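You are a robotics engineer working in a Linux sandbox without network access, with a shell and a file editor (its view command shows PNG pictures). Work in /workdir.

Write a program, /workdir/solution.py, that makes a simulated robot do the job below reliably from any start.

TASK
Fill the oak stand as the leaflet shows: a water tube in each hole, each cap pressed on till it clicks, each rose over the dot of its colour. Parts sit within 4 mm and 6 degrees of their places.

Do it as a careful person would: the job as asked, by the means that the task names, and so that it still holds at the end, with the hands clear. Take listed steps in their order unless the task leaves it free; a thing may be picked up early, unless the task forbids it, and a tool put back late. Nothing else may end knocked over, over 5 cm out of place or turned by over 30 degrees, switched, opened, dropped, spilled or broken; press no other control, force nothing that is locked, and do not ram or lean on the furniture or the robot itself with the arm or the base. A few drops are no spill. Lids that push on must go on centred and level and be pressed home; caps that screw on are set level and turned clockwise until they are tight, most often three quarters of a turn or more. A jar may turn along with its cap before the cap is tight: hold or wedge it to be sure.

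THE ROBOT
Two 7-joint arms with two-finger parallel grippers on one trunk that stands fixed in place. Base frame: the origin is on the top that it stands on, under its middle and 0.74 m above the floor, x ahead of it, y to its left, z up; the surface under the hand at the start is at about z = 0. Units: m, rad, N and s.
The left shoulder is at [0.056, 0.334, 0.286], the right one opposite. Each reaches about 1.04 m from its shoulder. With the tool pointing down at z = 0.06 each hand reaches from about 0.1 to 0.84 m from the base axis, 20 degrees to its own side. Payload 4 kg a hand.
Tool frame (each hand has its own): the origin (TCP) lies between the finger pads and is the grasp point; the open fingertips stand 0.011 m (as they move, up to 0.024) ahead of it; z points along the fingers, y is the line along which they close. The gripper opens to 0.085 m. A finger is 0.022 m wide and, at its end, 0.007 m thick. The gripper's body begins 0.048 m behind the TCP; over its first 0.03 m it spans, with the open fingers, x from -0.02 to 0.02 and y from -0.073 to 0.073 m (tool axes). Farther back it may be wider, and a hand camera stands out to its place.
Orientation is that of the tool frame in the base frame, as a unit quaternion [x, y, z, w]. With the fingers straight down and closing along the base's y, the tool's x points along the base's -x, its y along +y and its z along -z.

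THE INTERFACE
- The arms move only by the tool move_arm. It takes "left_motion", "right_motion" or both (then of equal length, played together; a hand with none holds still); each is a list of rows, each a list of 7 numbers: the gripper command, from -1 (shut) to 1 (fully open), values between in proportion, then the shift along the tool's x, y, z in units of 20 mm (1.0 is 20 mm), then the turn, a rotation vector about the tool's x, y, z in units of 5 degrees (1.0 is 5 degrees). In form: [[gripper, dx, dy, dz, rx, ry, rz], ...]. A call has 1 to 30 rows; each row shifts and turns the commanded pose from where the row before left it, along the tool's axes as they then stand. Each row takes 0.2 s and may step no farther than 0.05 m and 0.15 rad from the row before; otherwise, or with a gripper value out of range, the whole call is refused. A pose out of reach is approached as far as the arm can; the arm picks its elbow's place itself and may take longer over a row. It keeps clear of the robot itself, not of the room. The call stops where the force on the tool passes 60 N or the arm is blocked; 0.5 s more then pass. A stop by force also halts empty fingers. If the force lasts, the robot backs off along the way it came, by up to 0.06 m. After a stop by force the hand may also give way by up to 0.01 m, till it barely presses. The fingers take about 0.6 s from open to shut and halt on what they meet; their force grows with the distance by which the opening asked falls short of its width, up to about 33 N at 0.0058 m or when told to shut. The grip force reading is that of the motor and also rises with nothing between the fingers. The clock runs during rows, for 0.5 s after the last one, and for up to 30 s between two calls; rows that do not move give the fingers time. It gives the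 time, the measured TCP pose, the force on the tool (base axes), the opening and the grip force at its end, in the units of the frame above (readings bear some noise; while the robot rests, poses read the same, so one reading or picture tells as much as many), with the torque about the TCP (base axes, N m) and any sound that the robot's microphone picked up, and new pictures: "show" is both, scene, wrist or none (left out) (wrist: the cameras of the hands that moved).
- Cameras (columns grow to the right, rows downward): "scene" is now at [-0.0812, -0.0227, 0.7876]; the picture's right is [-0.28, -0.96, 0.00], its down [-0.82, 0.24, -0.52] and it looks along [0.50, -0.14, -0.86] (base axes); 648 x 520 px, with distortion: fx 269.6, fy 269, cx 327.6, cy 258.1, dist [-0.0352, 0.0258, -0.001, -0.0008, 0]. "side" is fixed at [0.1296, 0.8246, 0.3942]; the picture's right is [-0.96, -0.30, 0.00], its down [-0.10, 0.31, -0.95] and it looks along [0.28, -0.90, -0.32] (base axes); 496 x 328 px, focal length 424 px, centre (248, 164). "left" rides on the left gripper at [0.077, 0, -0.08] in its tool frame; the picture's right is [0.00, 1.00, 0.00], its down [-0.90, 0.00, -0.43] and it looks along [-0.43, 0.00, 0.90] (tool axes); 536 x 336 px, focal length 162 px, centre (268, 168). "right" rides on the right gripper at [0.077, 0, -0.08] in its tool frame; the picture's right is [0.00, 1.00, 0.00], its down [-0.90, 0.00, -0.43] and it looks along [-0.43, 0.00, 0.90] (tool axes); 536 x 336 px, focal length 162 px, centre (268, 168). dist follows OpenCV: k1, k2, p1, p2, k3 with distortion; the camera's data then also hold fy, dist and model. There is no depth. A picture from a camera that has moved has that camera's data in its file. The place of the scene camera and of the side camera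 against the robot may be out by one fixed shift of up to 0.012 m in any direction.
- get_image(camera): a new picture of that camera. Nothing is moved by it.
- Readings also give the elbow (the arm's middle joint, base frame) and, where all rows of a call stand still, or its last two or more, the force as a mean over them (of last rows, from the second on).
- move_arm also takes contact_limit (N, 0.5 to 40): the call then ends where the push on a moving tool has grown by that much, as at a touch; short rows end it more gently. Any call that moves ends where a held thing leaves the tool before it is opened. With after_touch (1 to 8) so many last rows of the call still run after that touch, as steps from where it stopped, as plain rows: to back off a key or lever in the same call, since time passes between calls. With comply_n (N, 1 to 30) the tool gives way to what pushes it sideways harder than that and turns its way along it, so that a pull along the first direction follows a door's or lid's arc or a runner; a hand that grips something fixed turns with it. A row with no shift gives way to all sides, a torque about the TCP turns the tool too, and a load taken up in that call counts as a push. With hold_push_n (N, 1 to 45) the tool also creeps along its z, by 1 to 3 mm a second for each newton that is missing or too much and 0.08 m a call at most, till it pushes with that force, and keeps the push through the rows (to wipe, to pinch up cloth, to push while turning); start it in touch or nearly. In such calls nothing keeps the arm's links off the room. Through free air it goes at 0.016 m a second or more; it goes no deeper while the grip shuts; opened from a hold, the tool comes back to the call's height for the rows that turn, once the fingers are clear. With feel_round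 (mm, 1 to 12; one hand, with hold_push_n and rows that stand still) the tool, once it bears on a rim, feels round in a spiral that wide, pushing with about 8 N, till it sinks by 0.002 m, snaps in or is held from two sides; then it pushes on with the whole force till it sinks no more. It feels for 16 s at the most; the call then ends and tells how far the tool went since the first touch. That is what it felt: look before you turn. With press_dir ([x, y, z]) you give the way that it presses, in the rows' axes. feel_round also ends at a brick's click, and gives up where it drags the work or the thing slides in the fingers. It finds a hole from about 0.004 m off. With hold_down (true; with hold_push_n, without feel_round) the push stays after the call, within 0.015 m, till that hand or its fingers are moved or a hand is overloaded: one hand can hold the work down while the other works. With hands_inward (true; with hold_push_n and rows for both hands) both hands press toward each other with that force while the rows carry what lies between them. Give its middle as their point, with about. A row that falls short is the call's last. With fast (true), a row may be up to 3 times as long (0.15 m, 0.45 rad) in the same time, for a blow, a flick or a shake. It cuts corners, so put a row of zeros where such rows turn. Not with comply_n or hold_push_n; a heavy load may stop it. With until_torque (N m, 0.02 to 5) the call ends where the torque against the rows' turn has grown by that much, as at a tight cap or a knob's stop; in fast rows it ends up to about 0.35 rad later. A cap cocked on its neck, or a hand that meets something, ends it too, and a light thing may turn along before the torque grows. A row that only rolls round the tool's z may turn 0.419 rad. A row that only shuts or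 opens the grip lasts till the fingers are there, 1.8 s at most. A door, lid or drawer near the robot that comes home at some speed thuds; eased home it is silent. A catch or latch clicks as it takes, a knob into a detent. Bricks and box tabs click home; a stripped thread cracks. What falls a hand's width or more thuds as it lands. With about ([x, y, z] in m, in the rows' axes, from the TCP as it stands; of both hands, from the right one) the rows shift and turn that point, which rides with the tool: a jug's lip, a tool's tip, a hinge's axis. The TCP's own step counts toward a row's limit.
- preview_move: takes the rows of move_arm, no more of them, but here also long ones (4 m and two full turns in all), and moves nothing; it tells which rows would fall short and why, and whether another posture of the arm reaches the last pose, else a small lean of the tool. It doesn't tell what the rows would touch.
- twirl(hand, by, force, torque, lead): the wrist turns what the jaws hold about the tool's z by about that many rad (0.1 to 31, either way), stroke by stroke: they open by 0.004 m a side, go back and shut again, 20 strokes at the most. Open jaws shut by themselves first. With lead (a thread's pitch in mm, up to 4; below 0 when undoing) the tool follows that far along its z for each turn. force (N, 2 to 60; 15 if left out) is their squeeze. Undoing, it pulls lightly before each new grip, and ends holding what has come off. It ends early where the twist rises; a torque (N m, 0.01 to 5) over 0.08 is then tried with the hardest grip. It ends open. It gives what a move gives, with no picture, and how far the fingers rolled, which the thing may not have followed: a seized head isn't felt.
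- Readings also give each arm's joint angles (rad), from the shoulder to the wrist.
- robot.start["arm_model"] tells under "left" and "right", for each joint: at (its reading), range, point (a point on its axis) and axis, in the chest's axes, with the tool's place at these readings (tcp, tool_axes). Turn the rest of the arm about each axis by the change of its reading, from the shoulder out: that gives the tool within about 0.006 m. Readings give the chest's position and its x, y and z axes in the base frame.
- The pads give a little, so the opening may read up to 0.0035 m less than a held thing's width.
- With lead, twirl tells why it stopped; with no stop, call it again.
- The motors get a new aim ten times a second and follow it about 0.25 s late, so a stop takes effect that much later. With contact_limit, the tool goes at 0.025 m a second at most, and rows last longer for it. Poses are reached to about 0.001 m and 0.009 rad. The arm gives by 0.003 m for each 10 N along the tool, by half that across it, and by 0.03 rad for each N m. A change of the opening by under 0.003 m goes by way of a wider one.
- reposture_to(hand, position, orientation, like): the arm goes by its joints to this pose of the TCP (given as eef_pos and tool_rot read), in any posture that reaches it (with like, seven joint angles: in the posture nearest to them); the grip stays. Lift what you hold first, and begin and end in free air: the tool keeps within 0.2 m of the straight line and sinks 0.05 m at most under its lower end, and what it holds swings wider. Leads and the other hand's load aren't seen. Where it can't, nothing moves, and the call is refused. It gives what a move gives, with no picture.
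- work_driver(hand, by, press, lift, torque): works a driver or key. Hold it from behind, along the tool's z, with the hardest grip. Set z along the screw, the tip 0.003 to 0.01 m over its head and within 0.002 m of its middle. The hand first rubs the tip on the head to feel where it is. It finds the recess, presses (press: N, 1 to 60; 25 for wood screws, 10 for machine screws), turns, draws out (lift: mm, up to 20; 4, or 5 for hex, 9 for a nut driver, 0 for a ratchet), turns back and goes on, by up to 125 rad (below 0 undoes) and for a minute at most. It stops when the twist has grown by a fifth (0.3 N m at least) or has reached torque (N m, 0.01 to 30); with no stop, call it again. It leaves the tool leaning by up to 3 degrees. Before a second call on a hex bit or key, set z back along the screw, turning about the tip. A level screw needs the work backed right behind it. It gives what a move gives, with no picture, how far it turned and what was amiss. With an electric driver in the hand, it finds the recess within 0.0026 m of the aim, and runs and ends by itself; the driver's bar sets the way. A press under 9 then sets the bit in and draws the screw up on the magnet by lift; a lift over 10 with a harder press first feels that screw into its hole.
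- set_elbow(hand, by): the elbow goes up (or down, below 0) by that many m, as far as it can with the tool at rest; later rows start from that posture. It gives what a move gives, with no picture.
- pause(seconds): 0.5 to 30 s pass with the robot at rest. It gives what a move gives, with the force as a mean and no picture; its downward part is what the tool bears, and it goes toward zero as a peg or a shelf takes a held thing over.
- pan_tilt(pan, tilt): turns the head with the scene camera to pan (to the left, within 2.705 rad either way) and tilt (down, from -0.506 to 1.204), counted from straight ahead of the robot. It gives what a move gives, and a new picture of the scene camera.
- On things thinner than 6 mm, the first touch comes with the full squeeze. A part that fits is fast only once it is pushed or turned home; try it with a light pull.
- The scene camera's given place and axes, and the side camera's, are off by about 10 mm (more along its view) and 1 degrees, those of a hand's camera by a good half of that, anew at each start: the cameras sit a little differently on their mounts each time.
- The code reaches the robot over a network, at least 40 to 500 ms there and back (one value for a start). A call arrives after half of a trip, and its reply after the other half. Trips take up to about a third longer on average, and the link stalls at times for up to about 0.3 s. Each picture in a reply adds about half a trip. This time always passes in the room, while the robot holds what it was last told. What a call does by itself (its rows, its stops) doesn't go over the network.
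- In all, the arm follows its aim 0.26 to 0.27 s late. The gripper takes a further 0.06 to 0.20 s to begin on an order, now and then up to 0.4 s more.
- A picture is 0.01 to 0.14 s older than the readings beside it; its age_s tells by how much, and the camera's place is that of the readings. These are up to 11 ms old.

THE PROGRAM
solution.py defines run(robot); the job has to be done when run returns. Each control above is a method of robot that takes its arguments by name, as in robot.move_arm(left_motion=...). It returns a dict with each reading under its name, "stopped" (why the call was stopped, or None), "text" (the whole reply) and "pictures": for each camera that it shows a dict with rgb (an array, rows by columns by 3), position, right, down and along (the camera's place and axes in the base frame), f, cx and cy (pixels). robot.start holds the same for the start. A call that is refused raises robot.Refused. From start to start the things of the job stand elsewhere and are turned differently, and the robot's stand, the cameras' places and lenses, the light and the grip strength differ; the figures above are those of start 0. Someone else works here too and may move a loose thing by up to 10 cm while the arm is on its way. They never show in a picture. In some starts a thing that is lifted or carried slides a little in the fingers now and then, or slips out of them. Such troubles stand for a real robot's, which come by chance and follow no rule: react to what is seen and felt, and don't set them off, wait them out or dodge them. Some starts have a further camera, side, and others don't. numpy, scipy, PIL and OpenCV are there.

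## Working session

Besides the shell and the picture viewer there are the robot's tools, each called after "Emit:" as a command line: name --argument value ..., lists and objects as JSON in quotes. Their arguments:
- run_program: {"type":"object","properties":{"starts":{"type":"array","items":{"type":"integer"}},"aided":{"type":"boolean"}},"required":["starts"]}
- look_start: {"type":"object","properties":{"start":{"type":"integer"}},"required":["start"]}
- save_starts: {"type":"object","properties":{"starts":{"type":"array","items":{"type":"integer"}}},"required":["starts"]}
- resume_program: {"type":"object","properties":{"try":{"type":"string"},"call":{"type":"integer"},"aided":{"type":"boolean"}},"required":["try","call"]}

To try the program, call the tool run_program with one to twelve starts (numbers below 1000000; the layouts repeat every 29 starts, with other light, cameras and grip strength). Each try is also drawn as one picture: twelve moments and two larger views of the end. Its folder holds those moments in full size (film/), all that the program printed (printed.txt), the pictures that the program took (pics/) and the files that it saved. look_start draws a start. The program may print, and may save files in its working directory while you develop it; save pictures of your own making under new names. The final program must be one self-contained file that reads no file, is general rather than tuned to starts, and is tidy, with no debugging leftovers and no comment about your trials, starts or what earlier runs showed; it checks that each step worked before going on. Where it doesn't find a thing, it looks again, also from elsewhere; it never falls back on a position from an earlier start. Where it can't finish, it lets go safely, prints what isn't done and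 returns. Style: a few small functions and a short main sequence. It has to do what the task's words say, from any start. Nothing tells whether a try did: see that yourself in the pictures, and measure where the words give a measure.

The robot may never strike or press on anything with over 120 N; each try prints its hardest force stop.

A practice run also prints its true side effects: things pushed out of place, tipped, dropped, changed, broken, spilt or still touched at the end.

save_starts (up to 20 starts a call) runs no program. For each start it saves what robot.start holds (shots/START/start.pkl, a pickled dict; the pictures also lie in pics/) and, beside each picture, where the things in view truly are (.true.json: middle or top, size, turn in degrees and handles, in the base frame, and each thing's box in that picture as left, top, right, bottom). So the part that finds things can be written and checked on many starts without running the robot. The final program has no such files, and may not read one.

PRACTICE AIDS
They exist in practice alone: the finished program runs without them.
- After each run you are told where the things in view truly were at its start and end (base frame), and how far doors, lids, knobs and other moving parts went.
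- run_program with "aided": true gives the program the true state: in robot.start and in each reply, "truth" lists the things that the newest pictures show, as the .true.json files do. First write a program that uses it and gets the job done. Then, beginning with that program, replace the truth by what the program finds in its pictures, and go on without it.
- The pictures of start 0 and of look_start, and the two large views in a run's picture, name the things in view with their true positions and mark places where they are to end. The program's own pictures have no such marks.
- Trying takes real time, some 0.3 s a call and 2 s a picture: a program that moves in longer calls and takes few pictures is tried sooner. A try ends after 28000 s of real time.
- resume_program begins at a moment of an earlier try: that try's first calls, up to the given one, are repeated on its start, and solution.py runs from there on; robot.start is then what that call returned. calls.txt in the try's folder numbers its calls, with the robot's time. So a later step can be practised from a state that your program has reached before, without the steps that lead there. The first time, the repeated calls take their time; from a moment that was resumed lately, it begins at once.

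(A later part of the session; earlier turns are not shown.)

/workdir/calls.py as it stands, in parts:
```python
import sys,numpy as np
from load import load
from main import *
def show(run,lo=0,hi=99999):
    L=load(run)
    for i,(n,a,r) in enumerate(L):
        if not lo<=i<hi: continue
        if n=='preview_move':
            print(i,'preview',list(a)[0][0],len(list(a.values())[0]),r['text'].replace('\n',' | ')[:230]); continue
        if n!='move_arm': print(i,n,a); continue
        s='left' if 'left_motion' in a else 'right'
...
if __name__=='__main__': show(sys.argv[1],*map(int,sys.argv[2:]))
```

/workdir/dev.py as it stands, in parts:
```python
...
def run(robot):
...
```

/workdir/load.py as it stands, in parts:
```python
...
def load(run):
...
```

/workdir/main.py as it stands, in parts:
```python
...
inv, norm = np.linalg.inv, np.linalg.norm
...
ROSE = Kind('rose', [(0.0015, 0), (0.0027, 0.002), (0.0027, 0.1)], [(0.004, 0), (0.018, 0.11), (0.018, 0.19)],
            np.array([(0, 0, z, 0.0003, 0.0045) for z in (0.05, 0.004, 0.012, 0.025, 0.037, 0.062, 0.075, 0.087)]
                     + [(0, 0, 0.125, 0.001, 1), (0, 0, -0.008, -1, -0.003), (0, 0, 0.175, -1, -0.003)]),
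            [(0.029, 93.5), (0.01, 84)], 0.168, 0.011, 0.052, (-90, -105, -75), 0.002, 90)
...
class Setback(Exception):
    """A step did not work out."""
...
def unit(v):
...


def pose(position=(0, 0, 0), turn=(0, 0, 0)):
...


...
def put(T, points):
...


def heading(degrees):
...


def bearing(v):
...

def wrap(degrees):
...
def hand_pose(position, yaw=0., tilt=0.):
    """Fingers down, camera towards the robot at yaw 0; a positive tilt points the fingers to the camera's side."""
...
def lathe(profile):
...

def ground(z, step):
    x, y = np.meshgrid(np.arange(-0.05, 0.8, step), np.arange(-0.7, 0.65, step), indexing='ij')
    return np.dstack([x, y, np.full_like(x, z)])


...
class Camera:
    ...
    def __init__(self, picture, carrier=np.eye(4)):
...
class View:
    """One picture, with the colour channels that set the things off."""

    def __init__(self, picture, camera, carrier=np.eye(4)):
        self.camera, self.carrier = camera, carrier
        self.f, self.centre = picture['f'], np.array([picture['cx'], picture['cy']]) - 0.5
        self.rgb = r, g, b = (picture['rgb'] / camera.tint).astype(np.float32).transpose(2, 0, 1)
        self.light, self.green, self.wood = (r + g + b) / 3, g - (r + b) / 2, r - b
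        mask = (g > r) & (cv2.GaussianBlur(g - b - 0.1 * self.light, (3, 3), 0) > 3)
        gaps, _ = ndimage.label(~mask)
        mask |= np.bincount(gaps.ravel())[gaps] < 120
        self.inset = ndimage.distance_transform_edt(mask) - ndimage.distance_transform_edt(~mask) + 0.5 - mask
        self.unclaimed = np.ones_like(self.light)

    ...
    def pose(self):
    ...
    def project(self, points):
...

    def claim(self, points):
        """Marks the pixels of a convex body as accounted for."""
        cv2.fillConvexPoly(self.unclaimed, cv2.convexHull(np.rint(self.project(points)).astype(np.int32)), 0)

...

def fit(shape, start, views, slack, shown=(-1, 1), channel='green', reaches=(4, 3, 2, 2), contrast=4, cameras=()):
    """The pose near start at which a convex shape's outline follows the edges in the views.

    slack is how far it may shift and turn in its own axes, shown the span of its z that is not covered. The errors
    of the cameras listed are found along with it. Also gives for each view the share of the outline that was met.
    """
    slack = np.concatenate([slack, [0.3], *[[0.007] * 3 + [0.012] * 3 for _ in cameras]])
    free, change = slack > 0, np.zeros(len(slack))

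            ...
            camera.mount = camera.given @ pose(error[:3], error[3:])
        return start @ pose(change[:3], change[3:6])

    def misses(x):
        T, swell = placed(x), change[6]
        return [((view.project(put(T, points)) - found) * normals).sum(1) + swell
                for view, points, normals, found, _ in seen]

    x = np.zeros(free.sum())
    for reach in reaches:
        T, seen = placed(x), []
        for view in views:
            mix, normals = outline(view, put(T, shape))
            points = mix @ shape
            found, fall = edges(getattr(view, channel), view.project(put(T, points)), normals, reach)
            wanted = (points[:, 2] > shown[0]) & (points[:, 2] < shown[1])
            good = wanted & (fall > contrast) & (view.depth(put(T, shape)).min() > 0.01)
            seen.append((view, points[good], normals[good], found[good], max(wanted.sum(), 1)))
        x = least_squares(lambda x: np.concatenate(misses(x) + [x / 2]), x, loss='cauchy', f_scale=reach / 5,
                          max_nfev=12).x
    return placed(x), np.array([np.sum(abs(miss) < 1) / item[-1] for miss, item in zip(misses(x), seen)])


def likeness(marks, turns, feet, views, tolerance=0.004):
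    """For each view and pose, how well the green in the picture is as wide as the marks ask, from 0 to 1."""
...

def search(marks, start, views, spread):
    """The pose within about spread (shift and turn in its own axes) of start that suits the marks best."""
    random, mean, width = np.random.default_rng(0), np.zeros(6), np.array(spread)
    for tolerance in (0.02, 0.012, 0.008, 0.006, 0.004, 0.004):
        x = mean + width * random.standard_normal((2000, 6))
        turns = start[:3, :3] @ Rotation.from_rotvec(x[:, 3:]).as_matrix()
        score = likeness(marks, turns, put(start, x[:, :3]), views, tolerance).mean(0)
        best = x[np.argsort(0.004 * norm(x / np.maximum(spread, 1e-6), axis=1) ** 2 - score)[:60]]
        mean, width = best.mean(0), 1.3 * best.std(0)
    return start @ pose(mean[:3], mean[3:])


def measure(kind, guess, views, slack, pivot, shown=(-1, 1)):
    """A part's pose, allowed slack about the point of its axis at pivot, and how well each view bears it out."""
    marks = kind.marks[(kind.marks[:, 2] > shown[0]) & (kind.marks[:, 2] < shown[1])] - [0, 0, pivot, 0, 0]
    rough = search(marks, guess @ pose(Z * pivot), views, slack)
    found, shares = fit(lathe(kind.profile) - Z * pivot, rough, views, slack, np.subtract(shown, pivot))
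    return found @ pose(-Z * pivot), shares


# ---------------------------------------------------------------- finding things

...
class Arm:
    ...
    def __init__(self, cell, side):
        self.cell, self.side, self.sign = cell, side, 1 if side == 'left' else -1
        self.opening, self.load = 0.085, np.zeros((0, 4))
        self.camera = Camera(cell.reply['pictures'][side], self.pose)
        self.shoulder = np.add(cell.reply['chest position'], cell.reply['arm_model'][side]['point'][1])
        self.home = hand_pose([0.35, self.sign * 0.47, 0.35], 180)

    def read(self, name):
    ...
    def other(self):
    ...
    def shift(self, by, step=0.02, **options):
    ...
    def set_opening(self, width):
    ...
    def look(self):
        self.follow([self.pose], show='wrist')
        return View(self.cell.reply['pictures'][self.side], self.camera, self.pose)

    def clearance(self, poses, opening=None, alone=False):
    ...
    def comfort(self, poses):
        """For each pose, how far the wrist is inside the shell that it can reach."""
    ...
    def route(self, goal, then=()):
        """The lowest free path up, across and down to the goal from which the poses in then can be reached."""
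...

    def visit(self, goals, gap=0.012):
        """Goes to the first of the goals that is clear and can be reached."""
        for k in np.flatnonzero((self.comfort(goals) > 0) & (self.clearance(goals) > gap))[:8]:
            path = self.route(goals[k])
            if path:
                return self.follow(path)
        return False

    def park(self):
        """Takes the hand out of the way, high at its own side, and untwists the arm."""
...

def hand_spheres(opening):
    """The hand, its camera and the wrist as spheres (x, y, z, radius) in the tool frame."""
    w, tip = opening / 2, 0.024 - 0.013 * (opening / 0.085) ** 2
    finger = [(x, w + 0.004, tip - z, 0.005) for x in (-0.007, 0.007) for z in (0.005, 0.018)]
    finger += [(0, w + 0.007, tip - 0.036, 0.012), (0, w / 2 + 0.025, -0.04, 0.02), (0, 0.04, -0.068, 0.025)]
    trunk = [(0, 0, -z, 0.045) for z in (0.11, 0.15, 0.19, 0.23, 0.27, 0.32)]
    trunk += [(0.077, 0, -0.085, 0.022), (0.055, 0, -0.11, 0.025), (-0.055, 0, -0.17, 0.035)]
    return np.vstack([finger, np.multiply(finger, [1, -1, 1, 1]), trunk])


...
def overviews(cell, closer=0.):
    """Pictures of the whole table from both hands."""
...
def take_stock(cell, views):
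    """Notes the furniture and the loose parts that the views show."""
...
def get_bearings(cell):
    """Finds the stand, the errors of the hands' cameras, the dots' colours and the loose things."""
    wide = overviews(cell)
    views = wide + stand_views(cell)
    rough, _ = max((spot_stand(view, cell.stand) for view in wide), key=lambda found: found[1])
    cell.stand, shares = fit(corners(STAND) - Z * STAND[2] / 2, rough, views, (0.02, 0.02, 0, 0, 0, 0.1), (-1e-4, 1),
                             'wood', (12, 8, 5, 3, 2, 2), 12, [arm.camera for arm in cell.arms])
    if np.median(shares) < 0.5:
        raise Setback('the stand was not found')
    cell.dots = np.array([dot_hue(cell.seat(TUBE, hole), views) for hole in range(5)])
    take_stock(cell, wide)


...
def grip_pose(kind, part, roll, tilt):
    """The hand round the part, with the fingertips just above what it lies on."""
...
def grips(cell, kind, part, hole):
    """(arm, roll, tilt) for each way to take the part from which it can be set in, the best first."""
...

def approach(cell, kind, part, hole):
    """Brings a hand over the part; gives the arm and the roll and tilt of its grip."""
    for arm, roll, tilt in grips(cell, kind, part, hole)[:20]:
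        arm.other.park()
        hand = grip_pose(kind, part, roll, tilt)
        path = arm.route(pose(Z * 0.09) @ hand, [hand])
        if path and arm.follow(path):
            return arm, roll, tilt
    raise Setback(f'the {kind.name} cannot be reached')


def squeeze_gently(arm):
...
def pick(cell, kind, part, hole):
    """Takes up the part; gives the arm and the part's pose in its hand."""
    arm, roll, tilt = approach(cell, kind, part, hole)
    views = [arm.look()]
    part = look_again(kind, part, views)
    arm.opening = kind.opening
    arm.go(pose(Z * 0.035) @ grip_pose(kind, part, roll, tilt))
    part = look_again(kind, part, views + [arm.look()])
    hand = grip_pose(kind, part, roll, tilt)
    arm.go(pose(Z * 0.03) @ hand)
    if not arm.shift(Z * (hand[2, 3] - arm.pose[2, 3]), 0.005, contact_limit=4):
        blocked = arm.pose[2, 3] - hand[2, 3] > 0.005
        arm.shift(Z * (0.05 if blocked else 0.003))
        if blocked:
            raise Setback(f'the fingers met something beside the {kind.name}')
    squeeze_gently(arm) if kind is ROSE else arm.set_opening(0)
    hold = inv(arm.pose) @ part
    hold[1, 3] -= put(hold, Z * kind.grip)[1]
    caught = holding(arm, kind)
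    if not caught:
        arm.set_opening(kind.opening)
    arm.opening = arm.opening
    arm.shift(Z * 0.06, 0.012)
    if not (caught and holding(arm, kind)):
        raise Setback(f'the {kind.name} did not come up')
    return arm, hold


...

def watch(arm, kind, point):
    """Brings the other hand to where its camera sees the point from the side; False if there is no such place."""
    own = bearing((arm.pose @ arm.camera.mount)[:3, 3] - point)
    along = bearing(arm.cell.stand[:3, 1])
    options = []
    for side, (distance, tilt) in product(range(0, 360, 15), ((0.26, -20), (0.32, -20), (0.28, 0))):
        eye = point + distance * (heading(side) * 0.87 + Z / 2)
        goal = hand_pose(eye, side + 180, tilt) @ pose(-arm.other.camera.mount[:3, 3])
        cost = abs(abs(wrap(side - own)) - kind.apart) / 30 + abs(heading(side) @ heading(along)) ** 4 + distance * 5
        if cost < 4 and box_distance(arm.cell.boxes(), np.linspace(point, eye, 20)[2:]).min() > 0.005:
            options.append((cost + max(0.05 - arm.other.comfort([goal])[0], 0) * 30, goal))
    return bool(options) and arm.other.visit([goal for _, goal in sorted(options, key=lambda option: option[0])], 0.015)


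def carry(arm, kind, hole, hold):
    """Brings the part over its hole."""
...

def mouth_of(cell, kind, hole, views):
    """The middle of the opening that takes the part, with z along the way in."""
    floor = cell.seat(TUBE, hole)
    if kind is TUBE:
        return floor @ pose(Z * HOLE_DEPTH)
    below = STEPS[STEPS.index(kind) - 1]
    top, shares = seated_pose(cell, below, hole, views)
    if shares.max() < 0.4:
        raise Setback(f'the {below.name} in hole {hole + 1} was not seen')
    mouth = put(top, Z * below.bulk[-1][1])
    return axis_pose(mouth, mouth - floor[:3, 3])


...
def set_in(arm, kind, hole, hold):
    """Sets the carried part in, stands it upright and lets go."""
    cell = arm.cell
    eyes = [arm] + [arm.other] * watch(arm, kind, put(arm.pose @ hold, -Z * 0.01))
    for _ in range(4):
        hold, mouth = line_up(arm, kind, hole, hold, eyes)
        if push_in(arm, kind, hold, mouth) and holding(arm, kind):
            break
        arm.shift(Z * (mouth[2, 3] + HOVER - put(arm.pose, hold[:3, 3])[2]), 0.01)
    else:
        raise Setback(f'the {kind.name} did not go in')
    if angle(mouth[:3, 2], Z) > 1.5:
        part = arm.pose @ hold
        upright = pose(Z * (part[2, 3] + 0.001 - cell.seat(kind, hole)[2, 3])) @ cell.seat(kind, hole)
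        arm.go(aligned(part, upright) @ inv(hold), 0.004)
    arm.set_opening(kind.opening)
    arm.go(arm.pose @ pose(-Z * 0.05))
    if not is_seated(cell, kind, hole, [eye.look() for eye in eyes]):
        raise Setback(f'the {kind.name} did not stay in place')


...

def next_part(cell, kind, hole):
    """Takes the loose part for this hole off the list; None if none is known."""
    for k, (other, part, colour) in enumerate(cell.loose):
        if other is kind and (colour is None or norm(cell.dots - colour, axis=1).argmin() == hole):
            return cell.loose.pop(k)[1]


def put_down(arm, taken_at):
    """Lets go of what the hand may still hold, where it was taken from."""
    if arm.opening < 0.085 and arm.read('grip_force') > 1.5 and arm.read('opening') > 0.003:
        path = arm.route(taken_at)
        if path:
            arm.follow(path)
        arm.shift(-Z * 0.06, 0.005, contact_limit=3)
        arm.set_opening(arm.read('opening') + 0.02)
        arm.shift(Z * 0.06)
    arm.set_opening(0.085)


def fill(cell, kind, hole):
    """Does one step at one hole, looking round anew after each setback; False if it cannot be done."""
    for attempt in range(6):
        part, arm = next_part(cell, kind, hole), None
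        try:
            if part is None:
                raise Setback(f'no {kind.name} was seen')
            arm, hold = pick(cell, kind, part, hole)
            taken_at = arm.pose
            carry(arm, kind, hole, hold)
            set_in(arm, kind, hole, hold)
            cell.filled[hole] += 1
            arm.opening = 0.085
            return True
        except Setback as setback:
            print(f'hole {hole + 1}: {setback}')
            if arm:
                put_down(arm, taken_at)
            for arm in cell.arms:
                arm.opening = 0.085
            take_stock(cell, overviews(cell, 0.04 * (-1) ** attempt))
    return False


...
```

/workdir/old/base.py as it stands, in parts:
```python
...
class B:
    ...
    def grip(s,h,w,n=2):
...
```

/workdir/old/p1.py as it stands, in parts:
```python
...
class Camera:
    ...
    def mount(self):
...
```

```bash
cd /workdir && python - <<'E'
from load import *
L=load('020_start0')
def f(i): return list(L[i][2]['pictures'].values())[0]['file']
import subprocess
subprocess.run(['python','tile.py','v/a.png','1.3','2']+[f(i) for i in (95,96,84,86,334,335)])
subprocess.run(['python','tile.py','v/b.png','1.3','2']+[f(i) for i in (1068,1070,360,362,323,325)])
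E
```

```text
(no output)
```

View /workdir/v/a.png

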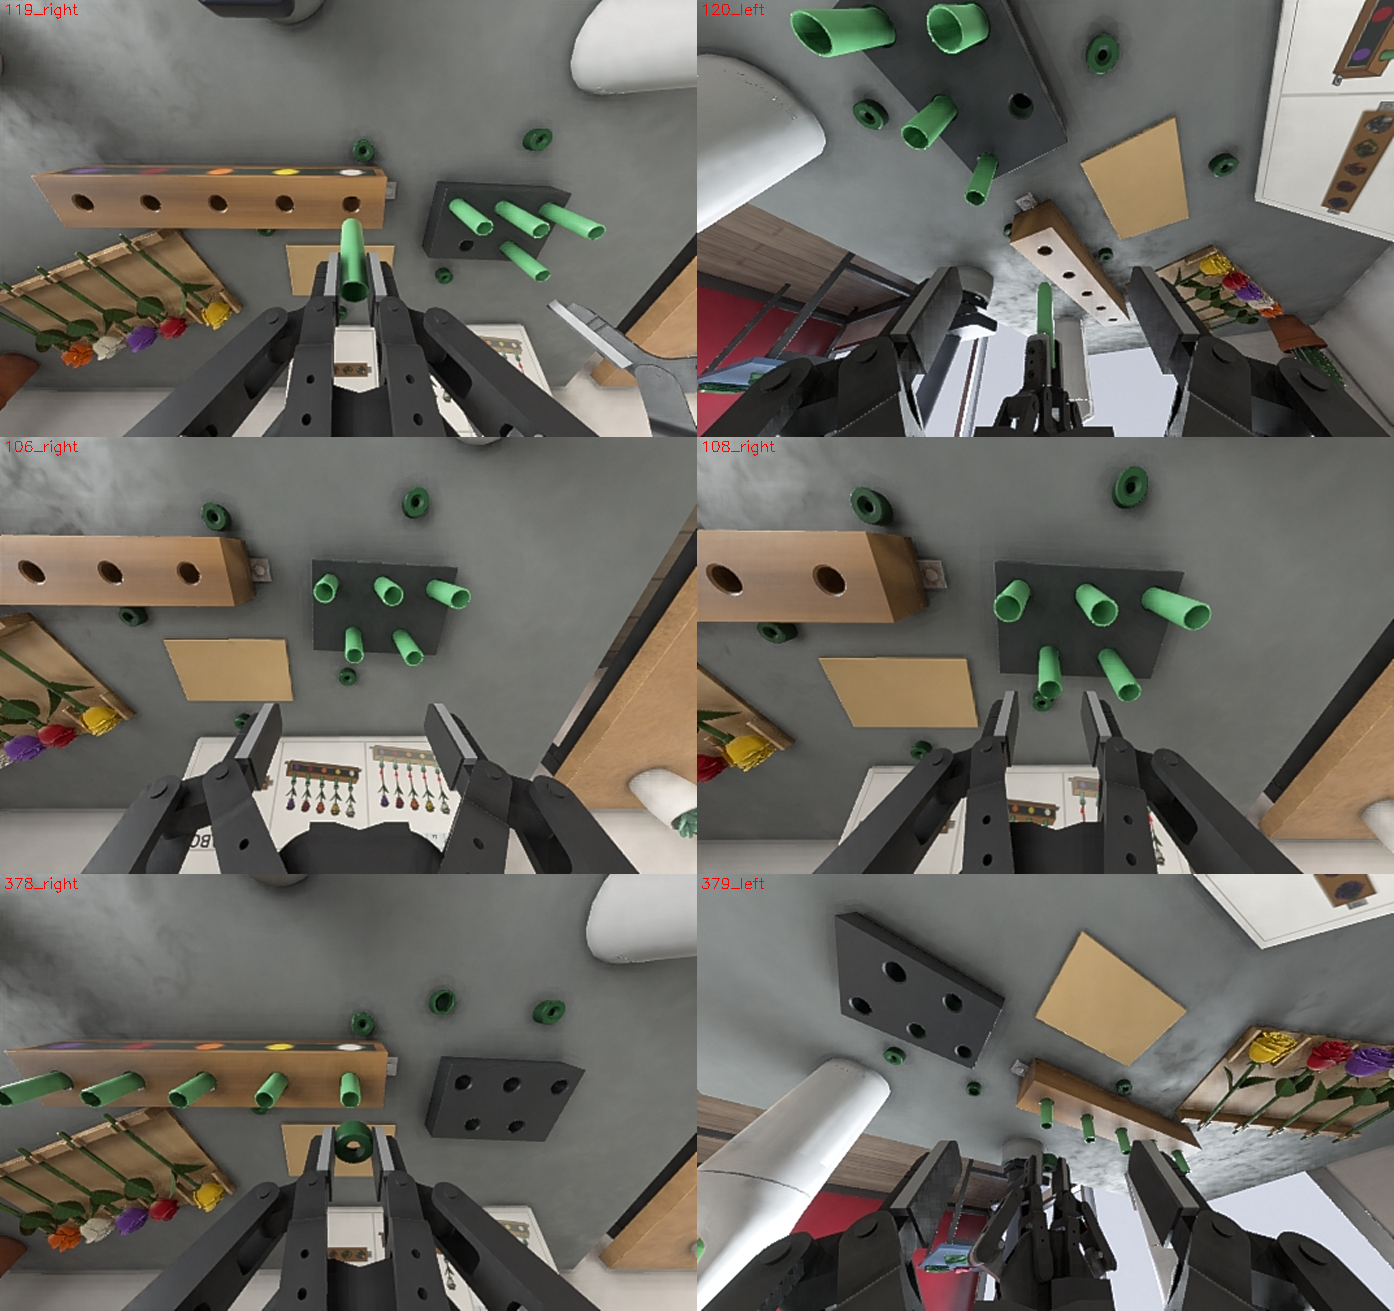

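View /workdir/v/b.png

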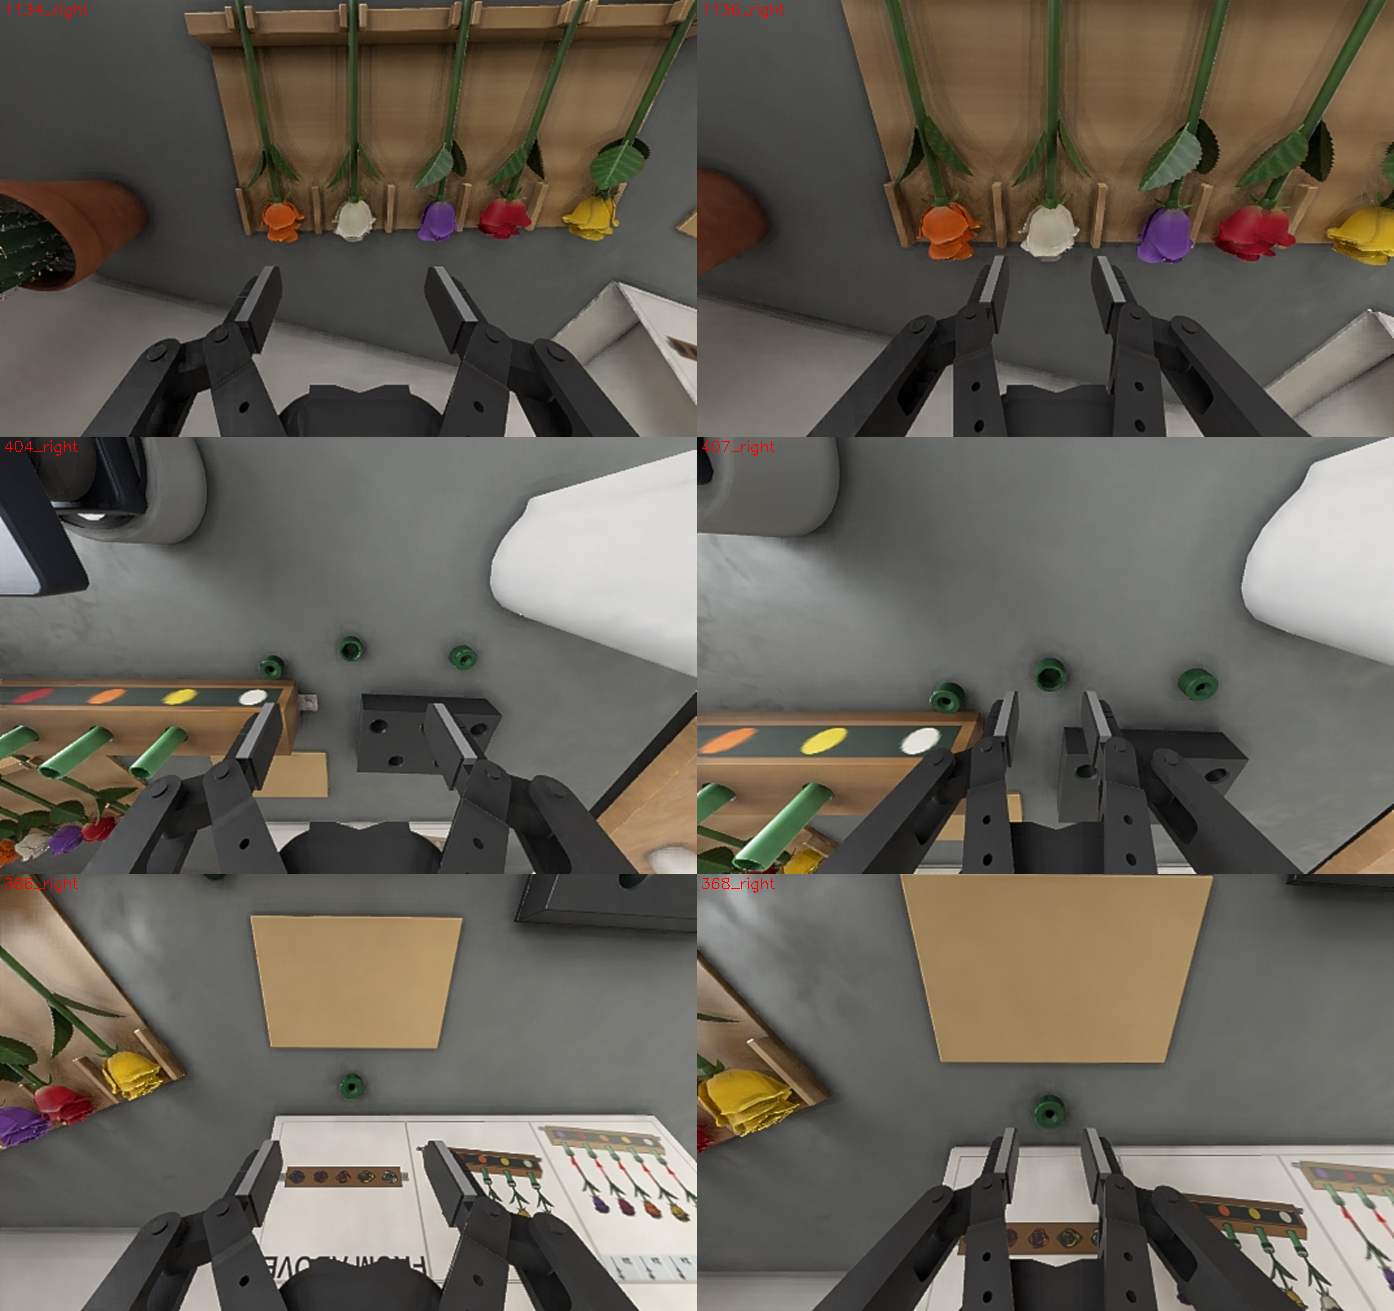

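```bash
cd /workdir && ls runs/020_start0/pics/*.png | wc -l; python - <<'E'
from load import *
from main import *
L=load('020_start0')
def f(i): return list(L[i][2]['pictures'].values())[0]['file']
import subprocess
subprocess.run(['python','tile.py','v/a.png','4','4']+[f(i)+'@228,140,308,250' for i in (323,325,334,417,360,362,371,448)])
for i in range(290,298): print(i,L[i][0],L[i][2]['time'],L[i][2].get('right_eef_pos'))
print([t for t in L[58][2]['truth']][:3])
E
python calls.py 020_start0 1067 1074 | cut -c1-200
```

```text
410
290 move_arm 494.6 [0.416, 0.1642, 0.0634]
291 move_arm 495.7 [0.4176, 0.1643, 0.0539]
292 move_arm 497.8 [0.4177, 0.1644, 0.0228]
293 move_arm 499.3 [0.4181, 0.1645, 0.0244]
294 move_arm 501.2 [0.4186, 0.1648, 0.0836]
1067 r 19 t1878 [ 506.1 -374.6  122. ] yaw 20 tilt 4 q7 -2.65 op 85.4/0.1 F [-0.1, -0.5, -0.5]  
1068 r 1 t1879 [ 506.  -374.4  122.3] yaw 20 tilt 4 q7 -2.65 op 85.4/0.2 F [0.1, -0.2, 0.5] ['134_right'] 
1069 r 3 t1881 [ 518.7 -366.9   66.2] yaw 21 tilt 3 q7 -2.64 op 52.4/0.1 F [-0.1, 0.0, -0.1]  
1070 r 1 t1882 [ 518.9 -367.    67. ] yaw 21 tilt 3 q7 -2.64 op 52.4/0.0 F [0.1, -1.5, 0.1] ['136_right'] 
1071 r 2 t1883 [ 540.9 -357.    41.6] yaw 21 tilt 10 q7 -2.70 op 52.4/0.2 F [0.4, -0.2, 1.0]  
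1072 r 7 t1885 [ 541.4 -356.7   22.5] yaw 21 tilt 10 q7 -2.69 op 52.4/0.4 F [0.0, 0.3, -0.3]  ['stopped in row 6 (right hand): the force on the tool changed by as much as was asked; the commanded pose
1073 r 3 t1886 [ 541.8 -357.1   72. ] yaw 21 tilt 10 q7 -2.69 op 52.4/0.1 F [0.1, 0.6, 0.4]  Traceback (most recent call last):
  File "<stdin>", line 7, in <module>
KeyError: 'time'
```

View /workdir/v/a.png

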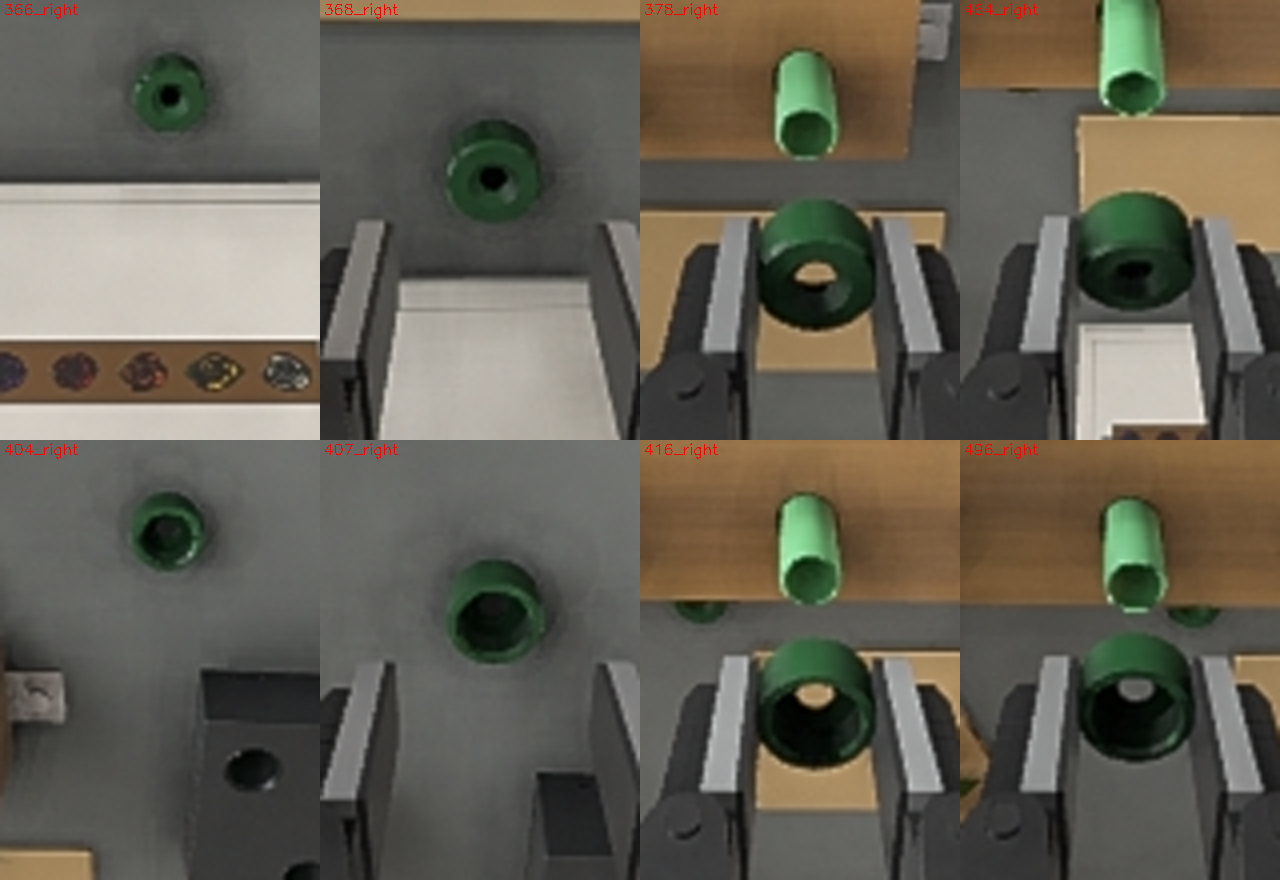

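```bash
cd /workdir && head -8 runs/020_start0/calls.txt | cut -c1-150; sed -n '1060,1068p' runs/020_start0/calls.txt | cut -c1-120; python - <<'E'
from load import *
L=load('020_start0')
for i in range(1058,1066): print(i,L[i][0],L[i][2].get('time'))
print(L[1068][2]['truth'][:12])
print(L[5][2].keys())
E
```

```text
1 0.6 s preview_move
2 6.3 s move_arm
3 9.4 s reposture_to
4 9.6 s preview_move
5 15.5 s move_arm
6 15.7 s preview_move
7 19.9 s move_arm
8 20.9 s move_arm
1060 1863.6 s move_arm
1061 1864.9 s move_arm
1062 1865.8 s move_arm
1063 1866.8 s move_arm
1064 1867.2 s preview_move
1065 1873.7 s move_arm
1066 1873.9 s preview_move
1067 1878.4 s move_arm
1068 1879.3 s move_arm
1058 move_arm 1859.3
1059 move_arm 1861.0
1060 move_arm 1863.6
1061 move_arm 1864.9
1062 move_arm 1865.8
1063 move_arm 1866.8
1064 preview_move None
1065 move_arm 1873.7
[{'name': 'water tube', 'centre': [0.214, -0.008, 0.052], 'size': [0.017, 0.017, 0.08], 'yaw': -127.0, 'tilt': 0, 'foot_top_z': [0.012, 0.092]}, {'name': 'single rose', 'centre': [0.435, -0.399, 0.027], 'size': [0.052, 0.035, 0.191], 'yaw': -69.0, 'tilt': 93, 'foot_top_z': [0.004, 0.051]}, {'name': 'water tube', 'centre': [0.216, -0.224, 0.052], 'size': [0.017, 0.017, 0.08], 'yaw': -76.0, 'tilt': 0, 'foot_top_z': [0.012, 0.092]}, {'name': 'single rose', 'centre': [0.353, -0.188, 0.026], 'size': [0.063, 0.036, 0.19], 'yaw': -62.0, 'tilt': 94, 'foot_top_z': [-0.013, 0.066]}, {'name': 'water tube', 'centre': [0.215, -0.151, 0.052], 'size': [0.017, 0.017, 0.08], 'yaw': -93.0, 'tilt': 0, 'foot_top_z': [0.012, 0.092]}, {'name': 'single rose', 'centre': [0.462, -0.468, 0.027], 'size': [0.051, 0.037, 0.191], 'yaw': -67.0, 'tilt': 94, 'foot_top_z': [-0.001, 0.055]}, {'name': 'water tube', 'centre': [0.215, -0.079, 0.052], 'size': [0.017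, 0.017, 0.08], 'yaw': -94.0, 'tilt': 0, 'foot_top_z': [0.012, 0.092]}, {'name': 'single rose', 'centre': [0.382, -0.262, 0.027], 'size': [0.048, 0.034, 0.191], 'yaw': -70.0, 'tilt': 94, 'foot_top_z': [0.0, 0.054]}, {'name': 'water tube', 'centre': [0.216, 0.065, 0.052], 'size': [0.017, 0.017, 0.08], 'yaw': -93.0, 'tilt': 0, 'foot_top_z': [0.012, 0.092]}, {'name': 'single rose', 'centre': [0.408, -0.33, 0.029], 'size': [0.057, 0.04, 0.191], 'yaw': -65.0, 'tilt': 93, 'foot_top_z': [-0.004, 0.063]}, {'name': 'pierced cap', 'centre': [0.166, 0.078, 0.007], 'size': [0.024, 0.024, 0.013], 'yaw': 16.0, 'tilt': 0, 'foot_top_z': [0.0, 0.013]}, {'name': 'pierced cap', 'centre': [0.216, 0.065, 0.09], 'size': [0.024, 0.024, 0.013], 'yaw': 146.0, 'tilt': 0, 'foot_top_z': [0.083, 0.096]}]
dict_keys(['stopped', 'text', 'time', 'left_eef_pos', 'left_tool_rot', 'left_force', 'left_torque', 'left_opening', 'left_grip_force', 'left_joint angles', 'left_elbow', 'right_eef_pos', 'right_tool_rot', 'right_force', 'right_torque', 'right_opening', 'right_grip_force', 'right_joint angles', 'right_elbow', "right joints allow a turn about the tool's z of", 'chest position', 'chest axes', 'head pan, tilt', 'truth', 'pictures'])
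```

```bash
cd /workdir && cp main.py old/main_020.py && python - <<'E'
import re
s=open('main.py').read()
def rep(a,b):
    global s
    assert s.count(a)==1,(s.count(a),a)
    s=s.replace(a,b)
def repfn(name,new,indent=''):
    global s
    m=re.search(r'^'+indent+r'def '+name+r'\(.*?(?=^\n'+(r'\n' if not indent else '')+r'(?:'+indent+r')?\S|\Z)',s,re.S|re.M)
    s=s[:m.start()]+new+s[m.end():]

rep('''                     + [(0, 0, 0.125, 0.001, 1), (0, 0, -0.008, -1, -0.003), (0, 0, 0.175, -1, -0.003)]),''',
'''                     + [(0, 0, z, 0.001, 1) for z in (0.12, 0.14)]
                     + [(0, 0, z, -1, -0.003) for z in (-0.007, -0.012, 0.175)]
                     + [(0, y, z, -1, -0.003) for y in (-0.011, 0.011) for z in (0.02, 0.035)]),''')
rep('''def ground(z, step):''','''def hidden(boxes, eye, points):
    """For each point, whether one of the boxes stands between it and the eye."""
    out = np.zeros(np.shape(points)[:-1], bool)
    for T, size in boxes:
        start = put(inv(T), eye)
        rays = put(inv(T), points) - start + 1e-12
        ends = np.array([(np.multiply(size, side) - start) / rays for side in (-0.5, 0.5)])
        near, far = ends.min(0).max(-1), ends.max(0).min(-1)
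        out |= (near < np.minimum(far, 1)) & (far > 0)
    return out


def ground(z, step):''')
rep('''    def __init__(self, picture, camera, carrier=np.eye(4)):
        self.camera, self.carrier = camera, carrier
''','''    def __init__(self, picture, camera, carrier=np.eye(4), hands=()):
        self.camera, self.carrier, self.hands = camera, carrier, hands
''')
rep('''    def claim(self, points):
        """Marks''','''    def sees(self, points):
        inside = (abs(self.project(points) - self.centre) < self.centre - 3).all(-1)
        return inside & ~hidden(self.hands, self.pose[:3, 3], points)

    def claim(self, points):
        """Marks''')
rep('''def fit(shape, start, views, slack, shown=(-1, 1), channel='green', reaches=(4, 3, 2, 2), contrast=4, cameras=()):''',
'''def fit(shape, start, views, slack, shown=(-1, 1), first_try=np.zeros(6), channel='green', reaches=(4, 3, 2, 2),
        contrast=4, cameras=()):''')
rep('''    x = np.zeros(free.sum())
''','''    x = np.append(first_try, change[6:])[free] / slack[free]
''')
rep('''            wanted = (points[:, 2] > shown[0]) & (points[:, 2] < shown[1])
''','''            wanted = (points[:, 2] > shown[0]) & (points[:, 2] < shown[1]) & view.sees(put(T, points))
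''')
rep('max(wanted.sum(), 1)))','max(wanted.sum(), 12)))')
repfn('search','''def search(marks, start, views, spread):
    """The shift and turn of start in its own axes, of about spread at most, that suits the marks best."""
    random, mean, width = np.random.default_rng(0), np.zeros(6), np.array(spread)
    seen = [(view, marks[view.sees(put(start, marks[:, :3]))]) for view in views]
    for tolerance in (0.02, 0.012, 0.008, 0.006, 0.004, 0.004):
        x = mean + width * random.standard_normal((2000, 6))
        turns, feet = start[:3, :3] @ Rotation.from_rotvec(x[:, 3:]).as_matrix(), put(start, x[:, :3])
        score = sum(likeness(some, turns, feet, [view], tolerance)[0] * len(some) for view, some in seen if len(some))
        best = x[np.argsort(0.06 * norm(x / np.maximum(spread, 1e-6), axis=1) ** 2 - score)[:60]]
        mean, width = best.mean(0), 1.3 * best.std(0)
    return mean
''')
repfn('measure','''def measure(kind, guess, views, slack, pivot, shown=(-1, 1)):
    """A part's pose, allowed slack about the point of its axis at pivot, and how well each view bears it out."""
    start = guess @ pose(Z * pivot)
    marks = kind.marks[kind.marks[:, 2] > shown[0]] - [0, 0, pivot, 0, 0]
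    tries = [search(marks, start, views, slack)] + [np.zeros(6)] * (kind is not ROSE)
    found, shares = max((fit(lathe(kind.profile) - Z * pivot, start, views, slack, np.subtract(shown, pivot), first)
                         for first in tries), key=lambda result: result[1].sum())
    return found @ pose(-Z * pivot), shares
''')
rep('''(-1e-4, 1),
                             'wood', (12, 8, 5, 3, 2, 2), 12, [arm.camera for arm in cell.arms])''','''(-1e-4, 1),
                             channel='wood', reaches=(12, 8, 5, 3, 2, 2), contrast=12,
                             cameras=[arm.camera for arm in cell.arms])''')
rep('''        return View(self.cell.reply['pictures'][self.side], self.camera, self.pose)
''','''        return View(self.cell.reply['pictures'][self.side], self.camera, self.pose, self.boxes() + self.other.boxes())

    def boxes(self):
        """The fingers, their links and the palm."""
        half, tip = self.read('opening') / 2, fingertip(self.read('opening'))
        parts = [([0, side * (half + 0.005), tip - 0.025], (0.023, 0.01, 0.052)) for side in (-1, 1)]
        parts += [([0, side * (half + 0.02), -0.04], (0.04, 0.03, 0.05)) for side in (-1, 1)]
        return [(self.pose @ pose(middle), size) for middle, size in parts + [(-0.12 * Z, (0.07, 0.1, 0.14))]]
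''')
rep('''def hand_spheres(opening):''','''def fingertip(opening):
    return 0.024 - 0.013 * (opening / 0.085) ** 2


def hand_spheres(opening):''')
rep("w, tip = opening / 2, 0.024 - 0.013 * (opening / 0.085) ** 2","w, tip = opening / 2, fingertip(opening)")
repfn('watch','''def watch(arm, point, sides):
    """Brings the hand's camera to see the point from about one of these sides; False if there is no such place."""
    boxes, options = arm.cell.boxes(), []
    for side, distance in product(range(0, 360, 15), (0.15, 0.18, 0.22, 0.27)):
        eye = point + distance * (heading(side) * 0.9 + Z * 0.42)
        cost = abs(wrap(np.subtract(sides, side))).min() / 20 + distance * 15
        if cost < 6 and not hidden(boxes, eye, point + 0.02 * unit(eye - point)):
            for tilt, roll in product((30, 45, 60), (-np.pi / 2, np.pi / 2)):
                goal = hand_pose(eye, side, tilt) @ pose(turn=Z * roll) @ pose(-arm.camera.mount[:3, 3])
                options.append((cost + tilt / 60 + max(0.06 - arm.comfort([goal])[0], 0) * 30, goal))
    return bool(options) and arm.visit([goal for _, goal in sorted(options, key=lambda option: option[0])], 0.015)
''')
rep('''    eyes = [arm] + [arm.other] * watch(arm, kind, put(arm.pose @ hold, -Z * 0.01))
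''','''    foot = put(arm.pose, hold[:3, 3])
    own = bearing((arm.pose @ arm.camera.mount)[:3, 3] - foot)
    eyes = [arm] + [arm.other] * watch(arm.other, foot - 0.01 * Z, (own - kind.apart, own + kind.apart))
''')
rep("[eye.look() for eye in eyes]):\n        raise","[eyes[-1].look()]):\n        raise")
repfn('approach','''def approach(cell, kind, part, hole):
    """Brings a hand over the part, a little to its side; gives the arm and the roll and tilt of its grip."""
    middle = put(part, Z * kind.bulk[-1][1] / 2) - put(part, Z * kind.grip)
    for arm, roll, tilt in grips(cell, kind, part, hole)[:20]:
        arm.other.park()
        hand = grip_pose(kind, part, roll, tilt)
        overs = [pose([*middle[:2], 0.1]) @ hand @ pose(Y * aside) for aside in (0.035, -0.035, 0)]
        if arm.visit(overs, 0.005, [pose(Z * 0.035) @ hand, hand]):
            return arm, roll, tilt
    raise Setback(f'the {kind.name} cannot be reached')
''')
rep('''    def visit(self, goals, gap=0.012):''','''    def visit(self, goals, gap=0.012, then=()):''')
rep("path = self.route(goals[k])","path = self.route(goals[k], then)")
rep('''    arm.opening = arm.opening
''','''    arm.taken_at = arm.pose
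''')
rep('''        self.opening, self.load = 0.085, np.zeros((0, 4))''','''        self.opening, self.load, self.taken_at = 0.085, np.zeros((0, 4)), None''')
repfn('put_down','''def let_go(arm):
    """Sets down what the hand may still hold where it was taken from, and opens the hand."""
    if arm.taken_at is not None and arm.read('grip_force') > 1.5 and arm.read('opening') > 0.003:
        arm.visit([pose(Z * 0.06) @ arm.taken_at], 0)
        arm.shift(-Z * 0.06, 0.005, contact_limit=3)
        arm.set_opening(arm.read('opening') + 0.02)
        arm.shift(Z * 0.06)
    arm.opening, arm.taken_at = 0.085, None
''')
repfn('fill','''def fill(cell, kind, hole):
    """Does one step at one hole, looking round anew after each setback; False if it cannot be done."""
    for attempt in range(6):
        try:
            arm, hold = pick(cell, kind, next_part(cell, kind, hole), hole)
            carry(arm, kind, hole, hold)
            set_in(arm, kind, hole, hold)
            cell.filled[hole] += 1
            return True
        except Setback as setback:
            print(f'hole {hole + 1}: {setback}')
        finally:
            for arm in cell.arms:
                let_go(arm)
        take_stock(cell, overviews(cell, 0.04 * (-1) ** attempt))
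    return False
''')
rep('''    """Takes the loose part for this hole off the list; None if none is known."""''','''    """Takes the loose part for this hole off the list."""''')
rep('''            return cell.loose.pop(k)[1]
''','''            return cell.loose.pop(k)[1]
    raise Setback(f'no {kind.name} was seen')
''')
open('main.py','w').write(s)
E
python -c "import main" && python - <<'E'
import sys; sys.path.insert(0,'/workdir')
import re
s=open('/workdir/main.py').read()
print(s[s.index('def watch'):s.index('def mouth_of')])
print(s[s.index('def next_part'):])
E
```

```text
def watch(arm, point, sides):
    """Brings the hand's camera to see the point from about one of these sides; False if there is no such place."""
    boxes, options = arm.cell.boxes(), []
    for side, distance in product(range(0, 360, 15), (0.15, 0.18, 0.22, 0.27)):
        eye = point + distance * (heading(side) * 0.9 + Z * 0.42)
        cost = abs(wrap(np.subtract(sides, side))).min() / 20 + distance * 15
        if cost < 6 and not hidden(boxes, eye, point + 0.02 * unit(eye - point)):
            for tilt, roll in product((30, 45, 60), (-np.pi / 2, np.pi / 2)):
                goal = hand_pose(eye, side, tilt) @ pose(turn=Z * roll) @ pose(-arm.camera.mount[:3, 3])
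                options.append((cost + tilt / 60 + max(0.06 - arm.comfort([goal])[0], 0) * 30, goal))
    return bool(options) and arm.visit([goal for _, goal in sorted(options, key=lambda option: option[0])], 0.015)


def carry(arm, kind, hole, hold):
    """Brings the part over its hole."""
    options = places(arm, kind, hole, hold)
    arm.load = load_spheres(kind, hold)
    paths = (arm.route(over, [seated]) for _, over, seated in options[:12])
    path = next((path for path in paths if path), None)
    done = bool(path) and arm.follow(path)
    arm.load = arm.load[:0]
    if not done or not holding(arm, kind):
        raise Setback(f'the {kind.name} did not get to the stand')



def next_part(cell, kind, hole):
    """Takes the loose part for this hole off the list."""
    for k, (other, part, colour) in enumerate(cell.loose):
        if other is kind and (colour is None or norm(cell.dots - colour, axis=1).argmin() == hole):
            return cell.loose.pop(k)[1]
    raise Setback(f'no {kind.name} was seen')


def let_go(arm):
    """Sets down what the hand may still hold where it was taken from, and opens the hand."""
    if arm.taken_at is not None and arm.read('grip_force') > 1.5 and arm.read('opening') > 0.003:
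        arm.visit([pose(Z * 0.06) @ arm.taken_at], 0)
        arm.shift(-Z * 0.06, 0.005, contact_limit=3)
        arm.set_opening(arm.read('opening') + 0.02)
        arm.shift(Z * 0.06)
    arm.opening, arm.taken_at = 0.085, None


def fill(cell, kind, hole):
    """Does one step at one hole, looking round anew after each setback; False if it cannot be done."""
    for attempt in range(6):
        try:
            arm, hold = pick(cell, kind, next_part(cell, kind, hole), hole)
            carry(arm, kind, hole, hold)
            set_in(arm, kind, hole, hold)
            cell.filled[hole] += 1
            return True
        except Setback as setback:
            print(f'hole {hole + 1}: {setback}')
        finally:
            for arm in cell.arms:
                let_go(arm)
        take_stock(cell, overviews(cell, 0.04 * (-1) ** attempt))
    return False


def run(robot):
    cell = Cell(robot)
    try:
        cell.left.park()
        get_bearings(cell)
        for step, kind in enumerate(STEPS):
            if step == 1:
                take_stock(cell, overviews(cell))
            for hole in range(5):
                if cell.filled[hole] == step and not fill(cell, kind, hole):
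                    print(f'not done: the {kind.name} of hole {hole + 1} from the left')
    except Setback as setback:
        print(f'not done: {setback}')
    for arm in cell.arms:
        arm.park()
```

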